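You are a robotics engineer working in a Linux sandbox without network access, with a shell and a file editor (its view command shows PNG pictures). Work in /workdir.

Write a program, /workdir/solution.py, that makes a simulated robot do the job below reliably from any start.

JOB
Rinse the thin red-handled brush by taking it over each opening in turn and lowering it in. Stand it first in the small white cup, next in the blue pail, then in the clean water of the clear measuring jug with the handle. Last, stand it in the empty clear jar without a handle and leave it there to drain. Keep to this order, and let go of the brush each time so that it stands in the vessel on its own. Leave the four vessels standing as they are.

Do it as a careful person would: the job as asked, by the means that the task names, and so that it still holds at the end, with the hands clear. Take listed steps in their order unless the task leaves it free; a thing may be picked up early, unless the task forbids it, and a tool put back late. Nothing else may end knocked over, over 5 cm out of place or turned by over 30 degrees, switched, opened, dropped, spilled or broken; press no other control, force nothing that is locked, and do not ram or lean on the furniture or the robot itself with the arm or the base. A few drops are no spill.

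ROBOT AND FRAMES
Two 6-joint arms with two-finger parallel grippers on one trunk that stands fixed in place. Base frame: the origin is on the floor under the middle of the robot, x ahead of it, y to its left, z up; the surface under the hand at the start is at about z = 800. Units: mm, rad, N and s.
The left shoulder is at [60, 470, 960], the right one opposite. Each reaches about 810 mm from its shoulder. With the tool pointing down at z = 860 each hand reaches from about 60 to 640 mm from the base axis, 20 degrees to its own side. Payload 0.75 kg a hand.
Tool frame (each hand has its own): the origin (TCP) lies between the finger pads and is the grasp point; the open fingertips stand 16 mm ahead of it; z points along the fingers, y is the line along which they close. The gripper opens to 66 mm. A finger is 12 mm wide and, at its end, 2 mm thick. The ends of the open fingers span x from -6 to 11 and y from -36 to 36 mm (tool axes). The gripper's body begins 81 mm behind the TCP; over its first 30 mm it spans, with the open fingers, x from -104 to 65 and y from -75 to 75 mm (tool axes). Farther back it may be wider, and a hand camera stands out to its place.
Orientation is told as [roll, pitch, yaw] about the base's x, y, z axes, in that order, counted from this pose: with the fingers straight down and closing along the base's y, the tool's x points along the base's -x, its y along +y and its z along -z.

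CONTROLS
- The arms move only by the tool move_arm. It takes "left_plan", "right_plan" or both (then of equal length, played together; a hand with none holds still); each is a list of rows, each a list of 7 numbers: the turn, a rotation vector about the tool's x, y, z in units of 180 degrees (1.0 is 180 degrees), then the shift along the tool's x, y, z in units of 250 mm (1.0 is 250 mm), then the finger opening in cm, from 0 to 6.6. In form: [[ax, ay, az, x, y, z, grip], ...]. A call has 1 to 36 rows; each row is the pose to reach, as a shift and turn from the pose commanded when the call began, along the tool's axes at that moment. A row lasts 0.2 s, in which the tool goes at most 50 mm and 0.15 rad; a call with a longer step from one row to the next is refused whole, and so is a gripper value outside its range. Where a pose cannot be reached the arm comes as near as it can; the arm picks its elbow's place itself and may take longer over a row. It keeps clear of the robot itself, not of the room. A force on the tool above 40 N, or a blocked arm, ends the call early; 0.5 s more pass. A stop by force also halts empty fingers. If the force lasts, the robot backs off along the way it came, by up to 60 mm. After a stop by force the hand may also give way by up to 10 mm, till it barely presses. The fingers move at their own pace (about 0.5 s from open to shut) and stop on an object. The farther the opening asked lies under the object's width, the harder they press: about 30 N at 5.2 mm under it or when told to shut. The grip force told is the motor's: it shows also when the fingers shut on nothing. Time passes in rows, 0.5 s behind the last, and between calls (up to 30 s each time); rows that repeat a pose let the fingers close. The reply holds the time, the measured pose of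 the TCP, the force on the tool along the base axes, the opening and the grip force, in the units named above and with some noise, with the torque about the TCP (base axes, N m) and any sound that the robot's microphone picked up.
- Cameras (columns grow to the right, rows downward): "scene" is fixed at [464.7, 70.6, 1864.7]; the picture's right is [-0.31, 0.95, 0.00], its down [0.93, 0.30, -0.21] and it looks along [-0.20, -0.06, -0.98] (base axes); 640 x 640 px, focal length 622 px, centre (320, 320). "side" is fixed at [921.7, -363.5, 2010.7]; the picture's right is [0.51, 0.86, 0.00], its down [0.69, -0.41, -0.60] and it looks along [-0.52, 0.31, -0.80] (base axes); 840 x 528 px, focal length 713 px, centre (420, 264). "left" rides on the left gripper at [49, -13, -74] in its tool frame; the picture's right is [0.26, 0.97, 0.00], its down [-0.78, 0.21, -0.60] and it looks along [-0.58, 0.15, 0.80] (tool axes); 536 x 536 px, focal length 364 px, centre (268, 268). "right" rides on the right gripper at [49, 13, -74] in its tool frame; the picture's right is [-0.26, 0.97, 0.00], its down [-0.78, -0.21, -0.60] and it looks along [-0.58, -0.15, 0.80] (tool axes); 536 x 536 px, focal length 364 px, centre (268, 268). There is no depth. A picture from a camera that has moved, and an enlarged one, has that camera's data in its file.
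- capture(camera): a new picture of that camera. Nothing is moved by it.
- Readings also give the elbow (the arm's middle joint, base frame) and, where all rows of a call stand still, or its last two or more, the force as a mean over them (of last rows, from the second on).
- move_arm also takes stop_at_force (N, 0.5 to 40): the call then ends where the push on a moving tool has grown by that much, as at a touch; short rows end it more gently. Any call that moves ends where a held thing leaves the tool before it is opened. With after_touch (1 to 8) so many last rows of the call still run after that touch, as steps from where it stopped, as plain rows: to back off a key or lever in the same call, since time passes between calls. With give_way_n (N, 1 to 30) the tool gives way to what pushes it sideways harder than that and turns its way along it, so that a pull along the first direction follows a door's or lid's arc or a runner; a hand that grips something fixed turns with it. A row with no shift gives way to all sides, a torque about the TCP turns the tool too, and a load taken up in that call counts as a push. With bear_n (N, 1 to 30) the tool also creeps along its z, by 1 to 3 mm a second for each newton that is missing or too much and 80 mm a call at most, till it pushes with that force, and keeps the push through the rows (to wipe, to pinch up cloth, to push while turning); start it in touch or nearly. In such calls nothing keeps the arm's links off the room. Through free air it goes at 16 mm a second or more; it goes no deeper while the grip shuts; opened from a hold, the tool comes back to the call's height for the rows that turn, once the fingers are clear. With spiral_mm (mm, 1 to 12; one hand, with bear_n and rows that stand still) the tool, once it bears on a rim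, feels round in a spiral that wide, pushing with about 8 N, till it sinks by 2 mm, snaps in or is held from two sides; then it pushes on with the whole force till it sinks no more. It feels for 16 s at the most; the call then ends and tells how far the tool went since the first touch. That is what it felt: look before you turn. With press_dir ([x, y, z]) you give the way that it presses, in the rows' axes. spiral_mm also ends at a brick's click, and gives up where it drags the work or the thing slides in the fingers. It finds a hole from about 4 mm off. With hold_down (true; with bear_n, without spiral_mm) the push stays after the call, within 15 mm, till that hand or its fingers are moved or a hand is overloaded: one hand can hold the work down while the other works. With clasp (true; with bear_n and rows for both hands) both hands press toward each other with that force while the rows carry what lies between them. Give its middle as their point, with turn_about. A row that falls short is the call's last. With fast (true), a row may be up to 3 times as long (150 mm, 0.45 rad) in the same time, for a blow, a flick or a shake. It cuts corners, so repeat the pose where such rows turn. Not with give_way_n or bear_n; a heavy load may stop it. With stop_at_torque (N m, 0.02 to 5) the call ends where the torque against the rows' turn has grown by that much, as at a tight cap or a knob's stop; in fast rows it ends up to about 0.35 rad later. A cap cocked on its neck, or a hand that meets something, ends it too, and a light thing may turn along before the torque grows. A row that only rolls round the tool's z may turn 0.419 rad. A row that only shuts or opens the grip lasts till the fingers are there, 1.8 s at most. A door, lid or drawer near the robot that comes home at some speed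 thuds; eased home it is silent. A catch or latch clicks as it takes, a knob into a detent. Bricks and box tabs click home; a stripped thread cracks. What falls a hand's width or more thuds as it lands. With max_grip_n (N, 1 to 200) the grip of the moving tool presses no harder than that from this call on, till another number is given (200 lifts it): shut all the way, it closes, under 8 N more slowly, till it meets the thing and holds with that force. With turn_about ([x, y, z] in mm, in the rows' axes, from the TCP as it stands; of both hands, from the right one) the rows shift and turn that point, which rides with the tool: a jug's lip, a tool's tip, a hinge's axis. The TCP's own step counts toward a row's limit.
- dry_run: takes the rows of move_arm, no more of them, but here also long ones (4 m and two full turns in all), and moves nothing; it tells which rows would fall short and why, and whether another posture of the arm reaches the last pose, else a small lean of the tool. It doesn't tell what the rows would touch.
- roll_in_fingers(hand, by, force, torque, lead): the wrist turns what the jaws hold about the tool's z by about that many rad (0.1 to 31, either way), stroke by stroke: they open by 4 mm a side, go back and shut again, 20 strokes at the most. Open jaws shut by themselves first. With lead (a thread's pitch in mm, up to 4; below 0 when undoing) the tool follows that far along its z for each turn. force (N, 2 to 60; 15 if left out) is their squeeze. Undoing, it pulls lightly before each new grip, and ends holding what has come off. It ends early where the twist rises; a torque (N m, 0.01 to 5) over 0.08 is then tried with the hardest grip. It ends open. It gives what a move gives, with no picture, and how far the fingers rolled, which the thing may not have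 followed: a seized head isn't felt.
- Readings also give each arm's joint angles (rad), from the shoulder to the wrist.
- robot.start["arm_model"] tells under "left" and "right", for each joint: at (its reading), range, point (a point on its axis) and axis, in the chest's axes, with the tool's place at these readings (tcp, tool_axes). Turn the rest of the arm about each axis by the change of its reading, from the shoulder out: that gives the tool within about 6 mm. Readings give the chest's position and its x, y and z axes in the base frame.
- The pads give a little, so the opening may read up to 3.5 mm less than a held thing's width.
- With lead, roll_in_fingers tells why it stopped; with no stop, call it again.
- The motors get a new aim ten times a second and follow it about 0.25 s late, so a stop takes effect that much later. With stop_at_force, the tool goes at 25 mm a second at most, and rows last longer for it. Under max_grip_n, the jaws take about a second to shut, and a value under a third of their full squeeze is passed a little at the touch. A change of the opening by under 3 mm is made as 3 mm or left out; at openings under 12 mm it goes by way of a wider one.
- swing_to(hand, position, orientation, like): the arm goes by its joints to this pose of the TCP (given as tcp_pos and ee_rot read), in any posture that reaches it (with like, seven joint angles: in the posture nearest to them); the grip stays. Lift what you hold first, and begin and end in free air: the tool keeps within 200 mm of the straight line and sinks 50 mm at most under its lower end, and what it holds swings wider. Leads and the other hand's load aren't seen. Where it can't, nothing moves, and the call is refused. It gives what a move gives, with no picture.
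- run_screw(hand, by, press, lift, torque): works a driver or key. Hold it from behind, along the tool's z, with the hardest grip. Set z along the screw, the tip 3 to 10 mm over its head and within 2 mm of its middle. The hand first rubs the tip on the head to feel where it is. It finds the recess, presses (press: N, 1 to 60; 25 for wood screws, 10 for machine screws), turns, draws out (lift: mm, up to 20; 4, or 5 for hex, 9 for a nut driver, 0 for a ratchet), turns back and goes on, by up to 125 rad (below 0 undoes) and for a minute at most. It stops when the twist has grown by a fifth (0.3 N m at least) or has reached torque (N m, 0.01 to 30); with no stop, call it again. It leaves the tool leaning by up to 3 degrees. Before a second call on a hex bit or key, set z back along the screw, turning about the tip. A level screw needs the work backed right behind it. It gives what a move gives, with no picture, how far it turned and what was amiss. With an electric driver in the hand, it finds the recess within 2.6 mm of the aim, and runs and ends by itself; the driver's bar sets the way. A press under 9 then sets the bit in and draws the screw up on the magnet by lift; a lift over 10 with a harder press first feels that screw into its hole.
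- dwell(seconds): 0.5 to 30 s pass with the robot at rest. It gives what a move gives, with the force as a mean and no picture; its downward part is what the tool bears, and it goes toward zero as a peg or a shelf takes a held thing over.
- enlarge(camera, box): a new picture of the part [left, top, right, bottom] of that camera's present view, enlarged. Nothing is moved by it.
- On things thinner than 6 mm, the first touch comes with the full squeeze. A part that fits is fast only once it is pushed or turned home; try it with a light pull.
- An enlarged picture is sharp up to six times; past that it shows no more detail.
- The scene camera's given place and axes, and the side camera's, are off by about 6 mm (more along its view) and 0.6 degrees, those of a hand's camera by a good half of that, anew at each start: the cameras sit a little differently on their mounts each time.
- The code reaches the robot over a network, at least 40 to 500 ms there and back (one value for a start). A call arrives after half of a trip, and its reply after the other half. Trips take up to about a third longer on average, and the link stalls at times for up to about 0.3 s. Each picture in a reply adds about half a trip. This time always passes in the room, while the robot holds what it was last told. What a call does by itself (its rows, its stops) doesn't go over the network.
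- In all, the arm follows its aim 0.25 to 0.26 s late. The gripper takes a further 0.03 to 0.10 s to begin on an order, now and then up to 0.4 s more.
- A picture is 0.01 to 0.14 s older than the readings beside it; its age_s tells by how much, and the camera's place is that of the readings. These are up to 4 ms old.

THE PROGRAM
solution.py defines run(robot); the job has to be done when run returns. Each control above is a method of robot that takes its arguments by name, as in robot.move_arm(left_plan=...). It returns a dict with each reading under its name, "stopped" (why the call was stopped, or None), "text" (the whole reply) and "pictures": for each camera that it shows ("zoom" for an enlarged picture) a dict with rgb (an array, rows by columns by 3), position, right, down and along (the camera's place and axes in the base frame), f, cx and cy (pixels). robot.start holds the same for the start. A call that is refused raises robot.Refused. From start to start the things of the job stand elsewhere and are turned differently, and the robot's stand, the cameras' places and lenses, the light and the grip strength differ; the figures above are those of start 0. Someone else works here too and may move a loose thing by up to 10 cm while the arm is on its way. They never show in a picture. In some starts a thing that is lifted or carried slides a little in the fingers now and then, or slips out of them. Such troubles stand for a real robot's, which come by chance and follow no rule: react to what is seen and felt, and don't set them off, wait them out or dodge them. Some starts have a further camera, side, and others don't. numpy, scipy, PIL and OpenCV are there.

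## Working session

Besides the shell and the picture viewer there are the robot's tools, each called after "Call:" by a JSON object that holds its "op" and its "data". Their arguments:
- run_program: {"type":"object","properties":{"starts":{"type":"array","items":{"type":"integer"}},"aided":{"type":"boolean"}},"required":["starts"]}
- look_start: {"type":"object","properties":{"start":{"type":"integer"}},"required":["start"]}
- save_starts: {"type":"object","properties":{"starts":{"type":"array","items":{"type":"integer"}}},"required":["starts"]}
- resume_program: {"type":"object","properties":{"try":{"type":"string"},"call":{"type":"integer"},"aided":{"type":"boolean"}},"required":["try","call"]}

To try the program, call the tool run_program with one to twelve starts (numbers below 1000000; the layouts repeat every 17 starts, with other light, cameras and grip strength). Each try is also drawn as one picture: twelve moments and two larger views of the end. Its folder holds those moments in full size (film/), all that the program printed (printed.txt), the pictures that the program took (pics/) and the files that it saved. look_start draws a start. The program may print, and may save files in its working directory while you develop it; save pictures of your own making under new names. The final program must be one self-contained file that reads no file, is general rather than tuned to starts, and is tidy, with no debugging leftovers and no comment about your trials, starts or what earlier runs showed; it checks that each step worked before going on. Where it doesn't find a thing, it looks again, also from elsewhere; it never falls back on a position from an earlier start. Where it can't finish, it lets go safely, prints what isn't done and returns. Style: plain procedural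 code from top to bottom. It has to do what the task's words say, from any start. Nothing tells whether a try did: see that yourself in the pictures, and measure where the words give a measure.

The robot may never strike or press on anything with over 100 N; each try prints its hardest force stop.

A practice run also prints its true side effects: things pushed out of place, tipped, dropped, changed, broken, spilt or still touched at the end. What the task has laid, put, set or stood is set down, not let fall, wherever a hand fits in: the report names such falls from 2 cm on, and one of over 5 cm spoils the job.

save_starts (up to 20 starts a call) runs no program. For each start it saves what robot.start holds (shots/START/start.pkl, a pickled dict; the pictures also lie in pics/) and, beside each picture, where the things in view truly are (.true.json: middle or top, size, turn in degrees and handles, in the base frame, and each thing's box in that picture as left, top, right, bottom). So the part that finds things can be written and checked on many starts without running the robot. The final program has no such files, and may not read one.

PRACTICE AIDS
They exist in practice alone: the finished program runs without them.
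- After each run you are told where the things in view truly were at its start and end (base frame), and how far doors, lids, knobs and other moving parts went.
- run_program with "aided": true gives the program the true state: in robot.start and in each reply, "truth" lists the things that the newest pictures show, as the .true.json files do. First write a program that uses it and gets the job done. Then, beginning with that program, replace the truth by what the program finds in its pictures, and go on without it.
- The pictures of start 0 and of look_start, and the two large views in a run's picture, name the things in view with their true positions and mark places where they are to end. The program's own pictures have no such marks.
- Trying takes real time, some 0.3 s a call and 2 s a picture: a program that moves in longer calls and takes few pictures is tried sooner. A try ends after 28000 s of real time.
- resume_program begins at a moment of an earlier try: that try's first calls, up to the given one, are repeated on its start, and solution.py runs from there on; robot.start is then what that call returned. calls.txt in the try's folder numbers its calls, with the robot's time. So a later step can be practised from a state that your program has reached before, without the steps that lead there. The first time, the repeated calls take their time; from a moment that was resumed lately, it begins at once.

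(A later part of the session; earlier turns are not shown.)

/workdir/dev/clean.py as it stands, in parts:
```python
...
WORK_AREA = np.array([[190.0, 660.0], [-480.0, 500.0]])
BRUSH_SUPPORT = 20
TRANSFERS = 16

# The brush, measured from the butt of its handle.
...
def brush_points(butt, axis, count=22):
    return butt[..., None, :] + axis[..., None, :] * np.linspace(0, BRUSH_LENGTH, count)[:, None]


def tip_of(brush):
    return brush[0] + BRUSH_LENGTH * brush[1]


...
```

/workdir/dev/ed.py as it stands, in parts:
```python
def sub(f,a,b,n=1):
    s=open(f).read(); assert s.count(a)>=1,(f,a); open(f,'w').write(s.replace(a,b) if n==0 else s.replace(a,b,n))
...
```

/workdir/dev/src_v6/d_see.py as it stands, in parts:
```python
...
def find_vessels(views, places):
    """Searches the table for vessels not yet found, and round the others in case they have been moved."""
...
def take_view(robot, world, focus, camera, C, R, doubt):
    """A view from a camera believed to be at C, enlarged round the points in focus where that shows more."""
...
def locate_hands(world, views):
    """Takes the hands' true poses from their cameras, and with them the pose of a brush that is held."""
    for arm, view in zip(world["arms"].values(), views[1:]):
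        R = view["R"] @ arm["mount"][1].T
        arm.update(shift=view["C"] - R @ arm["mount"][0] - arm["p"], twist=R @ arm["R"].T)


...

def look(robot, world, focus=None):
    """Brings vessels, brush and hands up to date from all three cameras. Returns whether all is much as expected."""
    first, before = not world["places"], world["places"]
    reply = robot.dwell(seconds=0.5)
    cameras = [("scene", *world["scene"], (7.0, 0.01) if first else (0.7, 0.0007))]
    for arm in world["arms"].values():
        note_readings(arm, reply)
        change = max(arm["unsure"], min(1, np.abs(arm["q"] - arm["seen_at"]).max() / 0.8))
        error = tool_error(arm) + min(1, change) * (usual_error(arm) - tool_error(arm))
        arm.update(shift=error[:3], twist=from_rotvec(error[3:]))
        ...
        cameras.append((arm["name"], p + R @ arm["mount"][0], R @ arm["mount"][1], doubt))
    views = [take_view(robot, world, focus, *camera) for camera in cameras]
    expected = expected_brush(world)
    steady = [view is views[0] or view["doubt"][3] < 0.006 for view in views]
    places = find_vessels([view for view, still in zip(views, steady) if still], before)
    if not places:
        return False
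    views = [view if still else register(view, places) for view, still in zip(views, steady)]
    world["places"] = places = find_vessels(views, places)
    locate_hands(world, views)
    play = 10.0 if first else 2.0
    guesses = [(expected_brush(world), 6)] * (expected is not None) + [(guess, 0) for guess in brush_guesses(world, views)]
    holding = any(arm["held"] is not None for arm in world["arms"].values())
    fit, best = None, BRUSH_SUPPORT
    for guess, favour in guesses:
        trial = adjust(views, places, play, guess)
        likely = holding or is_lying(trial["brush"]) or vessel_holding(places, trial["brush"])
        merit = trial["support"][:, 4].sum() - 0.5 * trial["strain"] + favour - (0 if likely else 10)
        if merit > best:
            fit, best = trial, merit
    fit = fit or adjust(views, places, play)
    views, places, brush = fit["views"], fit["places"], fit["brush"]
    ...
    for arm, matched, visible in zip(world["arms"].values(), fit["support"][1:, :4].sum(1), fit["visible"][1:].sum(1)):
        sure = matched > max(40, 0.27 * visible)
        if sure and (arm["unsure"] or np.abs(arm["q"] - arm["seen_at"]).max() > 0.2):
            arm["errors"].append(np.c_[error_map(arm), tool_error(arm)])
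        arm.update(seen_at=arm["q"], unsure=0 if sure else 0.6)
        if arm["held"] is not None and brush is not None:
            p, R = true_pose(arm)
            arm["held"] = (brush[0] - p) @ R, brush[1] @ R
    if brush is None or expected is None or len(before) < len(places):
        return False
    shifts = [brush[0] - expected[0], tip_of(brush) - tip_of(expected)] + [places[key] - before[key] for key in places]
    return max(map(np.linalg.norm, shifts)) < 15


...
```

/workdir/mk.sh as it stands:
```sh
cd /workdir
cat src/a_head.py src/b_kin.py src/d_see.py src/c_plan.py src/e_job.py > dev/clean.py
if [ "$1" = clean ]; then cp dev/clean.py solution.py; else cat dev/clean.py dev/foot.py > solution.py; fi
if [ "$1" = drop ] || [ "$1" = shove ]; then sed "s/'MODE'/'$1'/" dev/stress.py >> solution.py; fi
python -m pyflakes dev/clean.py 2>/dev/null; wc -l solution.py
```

```bash
cd /workdir; cat > /tmp/e.py <<'EOF'
exec(open('/workdir/dev/ed.py').read())
sub(S,'''    world["places"] = places = find_vessels(views, places)
    locate_hands(world, views)
''','''    places = find_vessels(views, places)
    if focus and any_moved(before, places):
        places = find_vessels([take_view(robot, world, None, *cameras[0])] + views[1:], before)
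    world["places"] = places
    locate_hands(world, views)
''')
sub(S,'''    if brush is None or expected is None or len(before) < len(places):
        return False
    shifts = [brush[0] - expected[0], tip_of(brush) - tip_of(expected)] + [places[key] - before[key] for key in places]
    return max(map(np.linalg.norm, shifts)) < 15
''','''    if brush is None or expected is None or any_moved(before, places):
        return False
    return np.linalg.norm(brush_points(*brush) - brush_points(*expected), axis=1).max() < LEEWAY
''')
sub(S,'''def look(robot, world, focus=None):
''','''def any_moved(before, places):
    return any(name not in before or np.linalg.norm(xy - before[name]) > LEEWAY for name, xy in places.items())


def look(robot, world, focus=None):
''')
sub(H,'''BRUSH_SUPPORT = 20
''','''BRUSH_SUPPORT = 20
LEEWAY = 15.0
''')
sub(H,'LEEWAY = 15.0','NOTABLE_SHIFT = 15.0'); sub(S,'LEEWAY','NOTABLE_SHIFT',0)
EOF
python /tmp/e.py; sh mk.sh; sed -n '/^def any_moved/,/^def look_closely/p' src/d_see.py; python dev/stands.py runs/016_start301[2-7]
```

```text
1262 solution.py
def any_moved(before, places):
    return any(name not in before or np.linalg.norm(xy - before[name]) > NOTABLE_SHIFT for name, xy in places.items())


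def look(robot, world, focus=None):
    """Brings vessels, brush and hands up to date from all three cameras. Returns whether all is much as expected."""
    first, before = not world["places"], world["places"]
    reply = robot.dwell(seconds=0.5)
    cameras = [("scene", *world["scene"], (7.0, 0.01) if first else (0.7, 0.0007))]
    for arm in world["arms"].values():
        note_readings(arm, reply)
        change = max(arm["unsure"], min(1, np.abs(arm["q"] - arm["seen_at"]).max() / 0.8))
        error = tool_error(arm) + min(1, change) * (usual_error(arm) - tool_error(arm))
        arm.update(shift=error[:3], twist=from_rotvec(error[3:]))
        p, R = true_pose(arm)
        doubt = (0.8 + 2.7 * change, 0.003 + 0.02 * change)
        cameras.append((arm["name"], p + R @ arm["mount"][0], R @ arm["mount"][1], doubt))
    views = [take_view(robot, world, focus, *camera) for camera in cameras]
    expected = expected_brush(world)
    steady = [view is views[0] or view["doubt"][3] < 0.006 for view in views]
    places = find_vessels([view for view, still in zip(views, steady) if still], before)
    if not places:
        return False
    views = [view if still else register(view, places) for view, still in zip(views, steady)]
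    places = find_vessels(views, places)
    if focus and any_moved(before, places):
        places = find_vessels([take_view(robot, world, None, *cameras[0])] + views[1:], before)
    world["places"] = places
    locate_hands(world, views)
    play = 10.0 if first else 2.0
    guesses = [(expected_brush(world), 6)] * (expected is not None) + [(guess, 0) for guess in brush_guesses(world, views)]
    holding = any(arm["held"] is not None for arm in world["arms"].values())
    fit, best = None, BRUSH_SUPPORT
    for guess, favour in guesses:
        trial = adjust(views, places, play, guess)
        likely = holding or is_lying(trial["brush"]) or vessel_holding(places, trial["brush"])
        merit = trial["support"][:, 4].sum() - 0.5 * trial["strain"] + favour - (0 if likely else 10)
        if merit > best:
            fit, best = trial, merit
    fit = fit or adjust(views, places, play)
    views, places, brush = fit["views"], fit["places"], fit["brush"]
    world.update(places=places, brush=brush, scene=(views[0]["C"], views[0]["R"]))
    evidence = list(zip(ORDER, fit["support"].sum(0), fit["visible"].sum(0)))
    world["seen"] = [name for name, matched, visible in evidence if matched > max(15, 0.18 * visible)]
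    world["gone"] = [name for name, matched, visible in evidence if matched < 0.15 * visible - 3]
    locate_hands(world, views)
    for arm, matched, visible in zip(world["arms"].values(), fit["support"][1:, :4].sum(1), fit["visible"][1:].sum(1)):
        sure = matched > max(40, 0.27 * visible)
        if sure and (arm["unsure"] or np.abs(arm["q"] - arm["seen_at"]).max() > 0.2):
            arm["errors"].append(np.c_[error_map(arm), tool_error(arm)])
        arm.update(seen_at=arm["q"], unsure=0 if sure else 0.6)
        if arm["held"] is not None and brush is not None:
            p, R = true_pose(arm)
            arm["held"] = (brush[0] - p) @ R, brush[1] @ R
    if brush is None or expected is None or any_moved(before, places):
        return False
    return np.linalg.norm(brush_points(*brush) - brush_points(*expected), axis=1).max() < NOTABLE_SHIFT


def look_closely(robot, world, name=None):
```

View /workdir/dev/a.png

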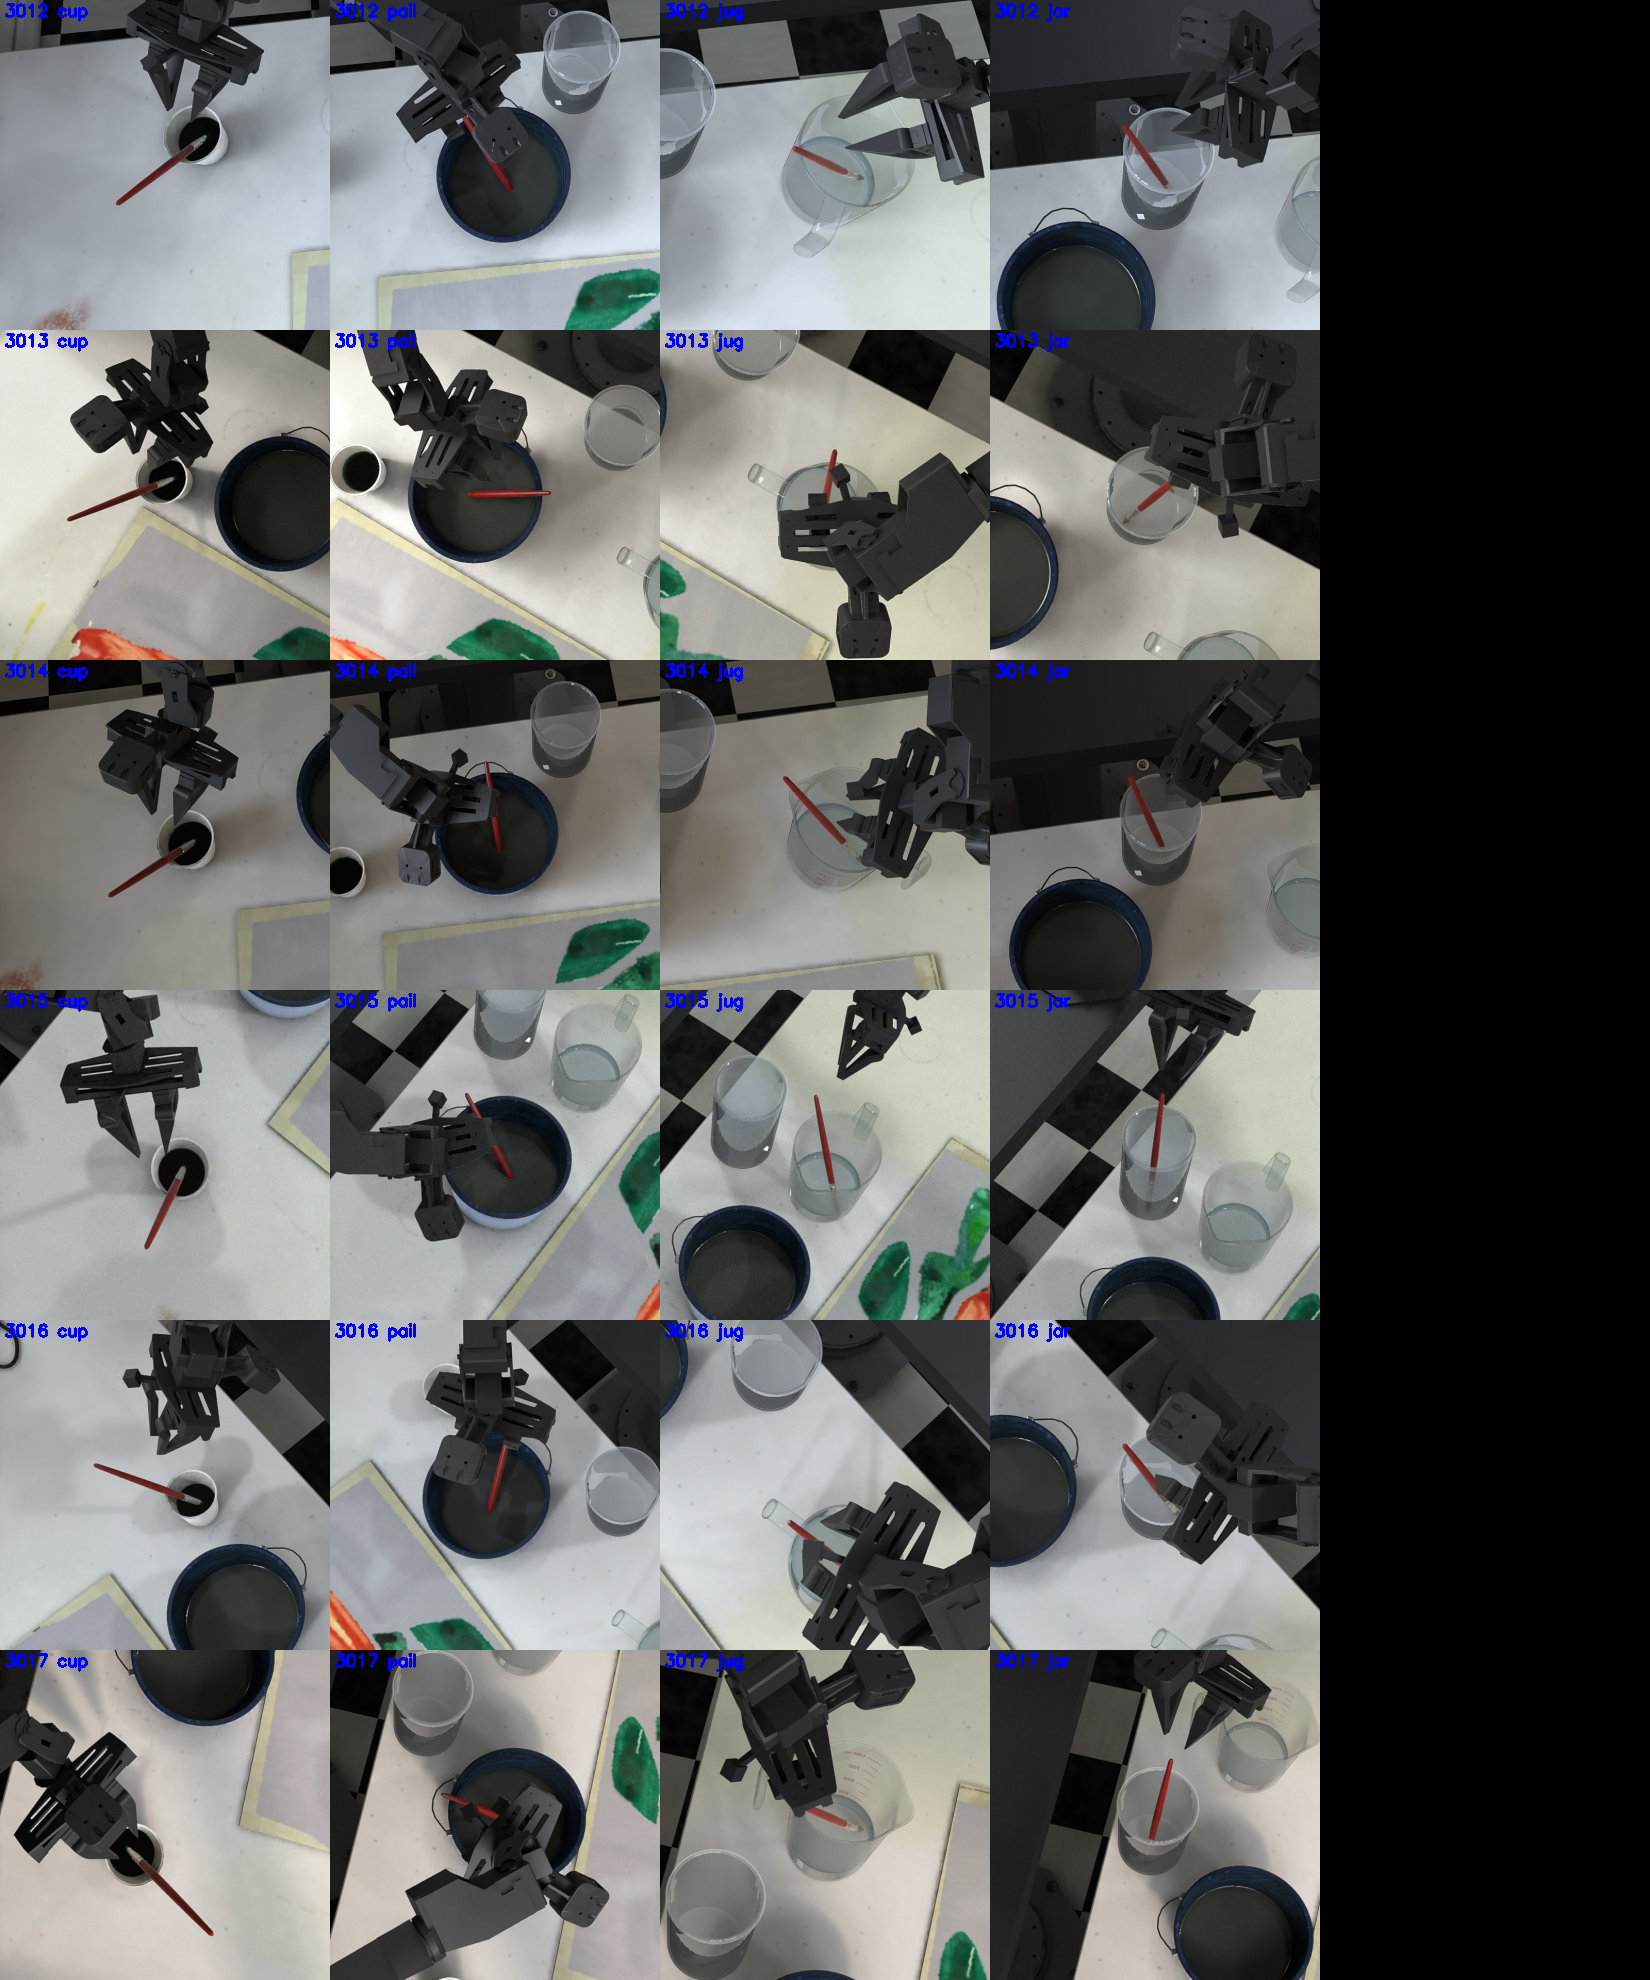

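```bash
cd /workdir; cp -r src dev/src_v7; sh mk.sh shove
```

```text
1316 solution.py
```

Call:
{"op": "run_program", "data": {"starts": [4026,4027,4028,4029,4030,4031,4032,4033], "aided": true}}

```text
start 4026: the program ran to its end; ended at 523 s after 275 calls; force stops 0; side effects: none; picture: runs/017_start4026/film.png
truly, at the start (base frame, mm): red round brush middle [300.0, -170.0, 805.0], turned 90.0 degrees; mixing cup middle [456.0, -189.0, 836.0], turned 99.0 degrees; water pail middle [418.0, 0.0, 856.0], turned 90.0 degrees; measuring jug middle [392.0, 312.0, 872.0], turned 158.0 degrees; clear water jar middle [280.0, 120.0, 885.0], turned 90.0 degrees; pail's wire loop middle [322.0, -5.0, 898.0], turned to -0.0 degrees (shut 0.0, open 85.0)
truly, at the end (base frame, mm): red round brush middle [270.0, 120.0, 900.0], turned 15.0 degrees; mixing cup middle [455.0, -189.0, 836.0], turned 100.0 degrees; water pail middle [418.0, 0.0, 856.0], turned 90.0 degrees; measuring jug middle [391.0, 310.0, 872.0], turned 158.0 degrees; clear water jar middle [280.0, 120.0, 885.0], turned 90.0 degrees; hair dryer middle [591.0, -670.0, 835.0], turned 0.0 degrees; hair dryer cord middle [385.0, -725.0, 807.0]
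truly, parts that move: pail's wire loop turns from 0 (shut) to 85 (open) degrees: -0 at the start, -0 to -0 on the way, -0 at the end; dryer switch slides from 0 (shut) to 13 (open) mm: 0 at the start, 0 to 0 on the way, 0 at the end
Done: the brush has stood in the cup, the pail and the jug, and is left in the jar.

start 4027: the program ran to its end; ended at 455 s after 240 calls; force stops 0; side effects: none; picture: runs/017_start4027/film.png
truly, at the start (base frame, mm): red round brush middle [400.0, -170.0, 805.0], turned 90.0 degrees; mixing cup middle [511.0, -238.0, 836.0], turned 36.0 degrees; water pail middle [521.0, -34.0, 856.0], turned -94.0 degrees; measuring jug middle [557.0, 192.0, 872.0], turned 92.0 degrees; clear water jar middle [368.0, 164.0, 885.0], turned -104.0 degrees; pail's wire loop middle [617.0, -35.0, 898.0], turned to -0.0 degrees (shut 0.0, open 85.0)
truly, at the end (base frame, mm): red round brush middle [368.0, 173.0, 899.0], turned -75.0 degrees; mixing cup middle [511.0, -238.0, 836.0], turned 36.0 degrees; water pail middle [521.0, -34.0, 856.0], turned -94.0 degrees; measuring jug middle [557.0, 192.0, 872.0], turned 92.0 degrees; clear water jar middle [368.0, 164.0, 885.0], turned -104.0 degrees; hair dryer cord middle [485.0, -725.0, 807.0]; hair dryer middle [691.0, -670.0, 835.0], turned 0.0 degrees; hair dryer plug middle [370.0, -898.0, 930.0], turned -180.0 degrees
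truly, parts that move: pail's wire loop turns from 0 (shut) to 85 (open) degrees: -0 at the start, -0 to -0 on the way, -0 at the end; dryer switch slides from 0 (shut) to 13 (open) mm: 0 at the start, 0 to 0 on the way, 0 at the end
Done: the brush has stood in the cup, the pail and the jug, and is left in the jar.

start 4028: the program ran to its end; ended at 461 s after 240 calls; force stops 0; side effects: none; picture: runs/017_start4028/film.png
truly, at the start (base frame, mm): red round brush middle [400.0, -120.0, 805.0], turned 90.0 degrees; mixing cup middle [500.0, -95.0, 836.0], turned -70.0 degrees; water pail middle [518.0, 50.0, 856.0], turned 90.0 degrees; measuring jug middle [460.0, 369.0, 872.0], turned 124.0 degrees; clear water jar middle [360.0, 78.0, 885.0], turned -9.0 degrees; pail's wire loop middle [422.0, 45.0, 898.0], turned to -0.0 degrees (shut 0.0, open 85.0)
truly, at the end (base frame, mm): red round brush middle [357.0, 84.0, 899.0], turned -61.0 degrees; mixing cup middle [501.0, -95.0, 836.0], turned -70.0 degrees; water pail middle [518.0, 50.0, 856.0], turned 90.0 degrees; measuring jug middle [460.0, 369.0, 872.0], turned 124.0 degrees; clear water jar middle [360.0, 78.0, 885.0], turned -10.0 degrees; hair dryer cord middle [484.0, -675.0, 807.0]; hair dryer plug middle [370.0, -848.0, 930.0], turned 180.0 degrees; hair dryer middle [691.0, -620.0, 835.0], turned 0.0 degrees
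truly, parts that move: pail's wire loop turns from 0 (shut) to 85 (open) degrees: -0 at the start, -0 to -0 on the way, -0 at the end
Done: the brush has stood in the cup, the pail and the jug, and is left in the jar.

start 4029: the program ran to its end; ended at 466 s after 253 calls; force stops 0; side effects: none; picture: runs/017_start4029/film.png
truly, at the start (base frame, mm): red round brush middle [350.0, -220.0, 805.0], turned 90.0 degrees; mixing cup middle [434.0, -233.0, 836.0], turned 59.0 degrees; water pail middle [468.0, -50.0, 856.0], turned 90.0 degrees; measuring jug middle [480.0, 165.0, 872.0], turned 90.0 degrees; clear water jar middle [310.0, 169.0, 885.0], turned 101.0 degrees; pail's wire loop middle [372.0, -55.0, 898.0], turned to -0.0 degrees (shut 0.0, open 85.0)
truly, at the end (base frame, mm): red round brush middle [311.0, 178.0, 900.0], turned -90.0 degrees; mixing cup middle [431.0, -235.0, 836.0], turned 61.0 degrees; water pail middle [468.0, -50.0, 856.0], turned 90.0 degrees; measuring jug middle [480.0, 165.0, 872.0], turned 90.0 degrees; clear water jar middle [310.0, 169.0, 885.0], turned 101.0 degrees; hair dryer middle [641.0, -720.0, 835.0], turned 0.0 degrees
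truly, parts that move: pail's wire loop turns from 0 (shut) to 85 (open) degrees: -0 at the start, -0 to -0 on the way, -0 at the end
Done: the brush has stood in the cup, the pail and the jug, and is left in the jar.

start 4030: the program ran to its end; ended at 470 s after 265 calls; force stops 0; side effects: none; picture: runs/017_start4030/film.png
truly, at the start (base frame, mm): red round brush middle [300.0, -120.0, 805.0], turned 90.0 degrees; mixing cup middle [434.0, -262.0, 836.0], turned 173.0 degrees; water pail middle [418.0, 50.0, 856.0], turned 90.0 degrees; measuring jug middle [419.0, 304.0, 872.0], turned 111.0 degrees; clear water jar middle [259.0, 243.0, 885.0], turned -5.0 degrees; pail's wire loop middle [322.0, 45.0, 898.0], turned to -0.0 degrees (shut 0.0, open 85.0)
truly, at the end (base frame, mm): red round brush middle [265.0, 245.0, 899.0], turned -153.0 degrees; mixing cup middle [432.0, -262.0, 836.0], turned 174.0 degrees; water pail middle [418.0, 50.0, 856.0], turned 90.0 degrees; measuring jug middle [419.0, 304.0, 872.0], turned 111.0 degrees; clear water jar middle [259.0, 243.0, 885.0], turned -5.0 degrees; hair dryer middle [591.0, -620.0, 835.0], turned 0.0 degrees; hair dryer cord middle [384.0, -675.0, 807.0]; hair dryer plug middle [270.0, -848.0, 930.0], turned 180.0 degrees
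truly, parts that move: pail's wire loop turns from 0 (shut) to 85 (open) degrees: -0 at the start, -0 to -0 on the way, -0 at the end; dryer switch slides from 0 (shut) to 13 (open) mm: 0 at the start, 0 to 0 on the way, 0 at the end
Done: the brush has stood in the cup, the pail and the jug, and is left in the jar.

start 4031: the program ran to its end; ended at 440 s after 251 calls; force stops 0; side effects: none; picture: runs/017_start4031/film.png
truly, at the start (base frame, mm): red round brush middle [300.0, -220.0, 805.0], turned 90.0 degrees; mixing cup middle [396.0, -194.0, 836.0], turned 15.0 degrees; water pail middle [409.0, -36.0, 856.0], turned -179.0 degrees; measuring jug middle [430.0, 165.0, 872.0], turned 90.0 degrees; clear water jar middle [275.0, 113.0, 885.0], turned -3.0 degrees; pail's wire loop middle [416.0, -132.0, 898.0], turned to -0.0 degrees (shut 0.0, open 85.0)
truly, at the end (base frame, mm): red round brush middle [272.0, 103.0, 900.0], turned 76.0 degrees; mixing cup middle [395.0, -194.0, 836.0], turned 16.0 degrees; water pail middle [409.0, -36.0, 856.0], turned -179.0 degrees; measuring jug middle [430.0, 165.0, 872.0], turned 90.0 degrees; clear water jar middle [275.0, 113.0, 885.0], turned -3.0 degrees; hair dryer middle [591.0, -720.0, 835.0], turned 0.0 degrees; pail's wire loop middle [416.0, -132.0, 898.0], turned to -0.0 degrees (shut 0.0, open 85.0)
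truly, parts that move: pail's wire loop turns from 0 (shut) to 85 (open) degrees: -0 at the start, -0 to -0 on the way, -0 at the end
Done: the brush has stood in the cup, the pail and the jug, and is left in the jar.

start 4032: the program ran to its end; ended at 439 s after 277 calls; force stops 0; side effects: none; picture: runs/017_start4032/film.png
truly, at the start (base frame, mm): red round brush middle [350.0, -170.0, 805.0], turned 90.0 degrees; mixing cup middle [427.0, -288.0, 836.0], turned 154.0 degrees; water pail middle [468.0, 0.0, 856.0], turned 90.0 degrees; measuring jug middle [418.0, 301.0, 872.0], turned -33.0 degrees; clear water jar middle [330.0, 120.0, 885.0], turned 90.0 degrees; pail's wire loop middle [372.0, -5.0, 898.0], turned to -0.0 degrees (shut 0.0, open 85.0)
truly, at the end (base frame, mm): red round brush middle [331.0, 128.0, 900.0], turned -96.0 degrees; mixing cup middle [426.0, -289.0, 836.0], turned 157.0 degrees; water pail middle [468.0, 0.0, 856.0], turned 90.0 degrees; measuring jug middle [418.0, 301.0, 872.0], turned -33.0 degrees; clear water jar middle [330.0, 120.0, 885.0], turned 90.0 degrees; hair dryer middle [641.0, -670.0, 835.0], turned 0.0 degrees; hair dryer cord middle [434.0, -725.0, 807.0]
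truly, parts that move: pail's wire loop turns from 0 (shut) to 85 (open) degrees: -0 at the start, -0 to -0 on the way, -0 at the end; dryer switch slides from 0 (shut) to 13 (open) mm: 0 at the start, 0 to 0 on the way, 0 at the end
Done: the brush has stood in the cup, the pail and the jug, and is left in the jar.

start 4033: the program ran to its end; ended at 465 s after 275 calls; force stops 0; side effects: none; picture: runs/017_start4033/film.png
truly, at the start (base frame, mm): red round brush middle [350.0, -220.0, 805.0], turned 90.0 degrees; mixing cup middle [519.0, -214.0, 836.0], turned -55.0 degrees; water pail middle [468.0, -50.0, 856.0], turned 90.0 degrees; measuring jug middle [449.0, 237.0, 872.0], turned -91.0 degrees; clear water jar middle [306.0, 78.0, 885.0], turned 86.0 degrees; pail's wire loop middle [372.0, -55.0, 898.0], turned to -0.0 degrees (shut 0.0, open 85.0)
truly, at the end (base frame, mm): red round brush middle [299.0, 81.0, 899.0], turned -29.0 degrees; mixing cup middle [519.0, -214.0, 836.0], turned -55.0 degrees; water pail middle [468.0, -50.0, 856.0], turned 90.0 degrees; measuring jug middle [449.0, 237.0, 872.0], turned -90.0 degrees; clear water jar middle [306.0, 78.0, 885.0], turned 86.0 degrees
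truly, parts that move: pail's wire loop turns from 0 (shut) to 85 (open) degrees: -0 at the start, -0 to -0 on the way, -0 at the end
Done: the brush has stood in the cup, the pail and the jug, and is left in the jar.
```

```bash
cd /workdir; for d in runs/017_*; do echo "## $d"; grep "HARNESS\|transfer\|False\|survey\|STOPPED" $d/log.txt | sed 's/sup.*seen/../' | cut -c1-150; done | head -230
```

```text
## runs/017_start4026
  0   0.0 HARNESS [] [np.int64(1), np.int64(4), np.int64(7)]
  8  12.8 LOOK 1 False t5.2 .. cup,pail,jug,jar
  8  12.8 survey True t7.4
 13  33.4 HARNESS SHOVE brush [  3.6 -24.9]
 19  46.2 LOOK 3 False t2.4 .. cup,pail,jug,jar
 19  46.2 transfer =========== cup None t17.9
 26  59.1 survey True t1.8
 80 155.7 transfer =========== cup True t29.3
 85 168.8 HARNESS SHOVE cup [-42.6 -59.1]
 92 180.4 LOOK 14 False t4.3 .. cup,pail,jar MOVED cup [43.4 59.8]
 92 180.4 transfer =========== pail None t14.6
 98 193.8 survey True t1.8
147 283.4 transfer =========== pail True t30.1
153 299.3 HARNESS SHOVE pail [-29.  -29.7]
161 311.9 LOOK 25 False t3.9 .. cup,pail,jug,jar MOVED pail [29.2 29.4]
161 311.9 transfer =========== jug None t11.5
168 326.0 survey True t2.0
219 418.6 transfer =========== jug True t29.6
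268 508.5 transfer =========== jar True t28.3
275 521.5 survey True t2.4
## runs/017_start4027
  0   0.0 HARNESS [] [np.int64(2), np.int64(4), np.int64(10)]
  8  13.6 LOOK 1 False t5.6 .. cup,pail,jug,jar
  8  13.6 survey True t7.9
 39  74.9 HARNESS SHOVE cup [75.2  5.5]
 51  99.8 LOOK 7 False t1.6 .. cup,pail,jug,jar MOVED cup [-75.3  -4.2]
 51  99.8 survey True t1.8
 74 139.6 transfer =========== cup True t30.4
100 184.8 HARNESS SHOVE pail [10.2 54.1]
107 198.6 LOOK 16 False t3.7 .. cup,pail,jug,jar MOVED pail [-10.5 -53.8]
130 238.6 transfer =========== pail True t26.8
184 344.0 transfer =========== jug True t22.8
233 438.7 transfer =========== jar True t26.0
240 452.7 survey True t3.0
## runs/017_start4028
  0   0.0 HARNESS [] [np.int64(4), np.int64(6), np.int64(8)]
  8  14.1 LOOK 1 False t5.5 .. cup,pail,jug,jar
  8  14.1 survey True t8.2
 64 118.4 transfer =========== cup True t25.6
 92 175.9 HARNESS SHOVE pail [92.8 -6.4]
 99 189.6 LOOK 14 False t4.2 .. cup,pail,jug,jar MOVED pail [-92.8   6.2]
122 232.9 transfer =========== pail True t29.2
148 284.4 HARNESS SHOVE jug [-81.6  -1.8]
154 293.3 LOOK 23 False t4.6 .. pail,jug,jar MOVED jug [81.3  2.8]
177 336.8 transfer =========== jug True t29.0
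202 386.9 HARNESS SHOVE jar [-61.5  -4.1]
209 400.4 LOOK 32 False t3.5 .. cup,pail,jug,jar MOVED jar [62.1  5.3]
233 445.1 transfer =========== jar True t29.5
240 458.9 survey True t2.8
## runs/017_start4029
  0   0.0 HARNESS [] [np.int64(4), np.int64(6), np.int64(7)]
  8  13.3 LOOK 1 False t5.5 .. cup,pail,jug,jar
  8  13.3 survey True t7.9
 61 110.3 transfer =========== cup True t25.5
 86 153.9 HARNESS SHOVE pail [-26.6  -8. ]
 93 167.8 LOOK 14 False t3.2 .. cup,pail,jug,jar MOVED pail [26.4  8.7]
116 209.3 transfer =========== pail True t30.8
144 265.6 HARNESS SHOVE jug [ 52.  -50.2]
150 273.4 LOOK 23 False t4.5 .. pail,jug,jar MOVED jug [-51.7  49.5]
173 316.1 transfer =========== jug True t25.7
178 325.4 HARNESS SHOVE jug [57.9 17.9]
185 334.3 LOOK 29 False t3.6 .. pail,jug,jar MOVED jug [-57.9 -18.6]
185 334.3 transfer =========== jar None t8.5
193 352.8 survey True t2.4
245 446.1 transfer =========== jar True t22.8
253 463.6 survey True t2.7
## runs/017_start4030
  0   0.0 HARNESS [] [np.int64(2), np.int64(5), np.int64(7)]
  8  12.5 LOOK 1 False t5.1 .. cup,pail,jug,jar
  8  12.5 survey True t7.6
 40  71.3 HARNESS SHOVE cup [72.2 34.9]
 53  94.8 LOOK 7 False t1.4 .. cup,pail,jug,jar MOVED jar [-1.3 -2.9] MOVED cup [-72.3 -36.5]
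 53  94.8 survey True t1.5
 76 130.8 transfer =========== cup True t37.3
124 214.8 transfer =========== pail True t26.7
131 229.5 HARNESS SHOVE pail [20.4 38.4]
139 242.4 LOOK 21 False t5.7 .. cup,pail,jug,jar MOVED pail [-20.8 -38.2]
139 242.4 transfer =========== jug None t13.3
146 258.1 survey True t2.3
172 303.5 HARNESS SHOVE jug [40.8 24. ]
183 323.3 LOOK 28 False t2.1 .. cup,pail,jug,jar MOVED jug [-40.6 -25.6]
183 323.3 survey True t2.2
206 360.0 transfer =========== jug True t35.7
257 453.8 transfer =========== jar True t33.0
265 468.9 survey True t2.9
## runs/017_start4031
  0   0.0 HARNESS [] [np.int64(4), np.int64(5), np.int64(10)]
  8  12.6 LOOK 1 False t5.5 .. cup,pail,jug,jar
  8  12.6 survey True t7.7
 62 109.5 transfer =========== cup True t28.6
 91 163.6 HARNESS SHOVE pail [13.7 26.3]
 97 172.1 LOOK 14 False t3.3 .. cup,pail,jug,jar MOVED pail [-13.8 -25.1]
120 208.1 transfer =========== pail True t32.6
125 217.1 HARNESS SHOVE pail [ 53.7 -21.5]
132 227.3 LOOK 20 False t4.2 .. cup,pail,jug,jar MOVED pail [-53.4  25.6]
132 227.3 transfer =========== jug None t12.0
138 239.8 survey True t2.3
190 328.7 transfer =========== jug True t24.7
243 423.3 transfer =========== jar True t26.4
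251 438.3 survey True t2.5
## runs/017_start4032
  0   0.0 HARNESS [] [np.int64(1), np.int64(8), np.int64(9)]
  8  11.9 LOOK 1 False t5.2 .. cup,pail,jug,jar
  8  11.9 survey True t7.4
 13  29.5 HARNESS SHOVE brush [ 13.  -89.1]
 20  41.4 LOOK 3 False t2.2 .. cup,pail,jug,jar
 20  41.4 transfer =========== cup None t14.5
 28  55.3 survey True t2.4
 83 139.1 transfer =========== cup True t29.4
132 211.9 transfer =========== pail True t26.7
183 293.5 transfer =========== jug True t28.6
188 301.7 HARNESS SHOVE jug [38.9 14.9]
195 311.2 LOOK 30 False t3.7 .. pail,jug,jar MOVED jug [-38.3 -14. ]
195 311.2 transfer =========== jar None t9.7
202 322.5 survey True t2.0
207 329.0 HARNESS SHOVE jug [83.  55.8]
214 338.9 LOOK 33 False t4.8 .. pail,jug,jar MOVED jug [-83.2 -56. ]
214 338.9 transfer =========== jar None t10.4
221 351.9 survey True t2.4
270 426.6 transfer =========== jar True t28.0
277 438.0 survey True t3.0
## runs/017_start4033
  0   0.0 HARNESS [] [np.int64(5), np.int64(8), np.int64(9)]
  8  12.5 LOOK 1 False t5.5 .. cup,pail,jug,jar
  8  12.5 survey True t7.7
 62 105.3 transfer =========== cup True t27.3
113 186.3 transfer =========== pail True t24.7
119 199.2 HARNESS SHOVE pail [-28.   -0.2]
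127 210.8 LOOK 19 False t4.4 .. cup,pail,jug,jar MOVED pail [28.1 -0.3]
127 210.8 transfer =========== jug None t9.7
135 227.2 survey True t2.4
185 311.2 transfer =========== jug True t25.9
189 317.4 HARNESS SHOVE jug [-38.1  44.2]
197 331.2 LOOK 30 False t3.9 .. pail,jug,jar MOVED jug [ 38.  -44.9]
197 331.2 transfer =========== jar None t8.8
203 342.7 survey True t2.1
207 347.9 HARNESS SHOVE jug [ 53.  -38.2]
214 358.4 LOOK 33 False t4.7 .. pail,jug,jar MOVED jug [-52.9  38.3]
214 358.4 transfer =========== jar None t9.0
220 370.8 survey True t2.1
269 452.3 transfer =========== jar True t27.7
275 463.4 survey True t2.6
```

```bash
cd /workdir; sh mk.sh drop
```

```text
1316 solution.py
```

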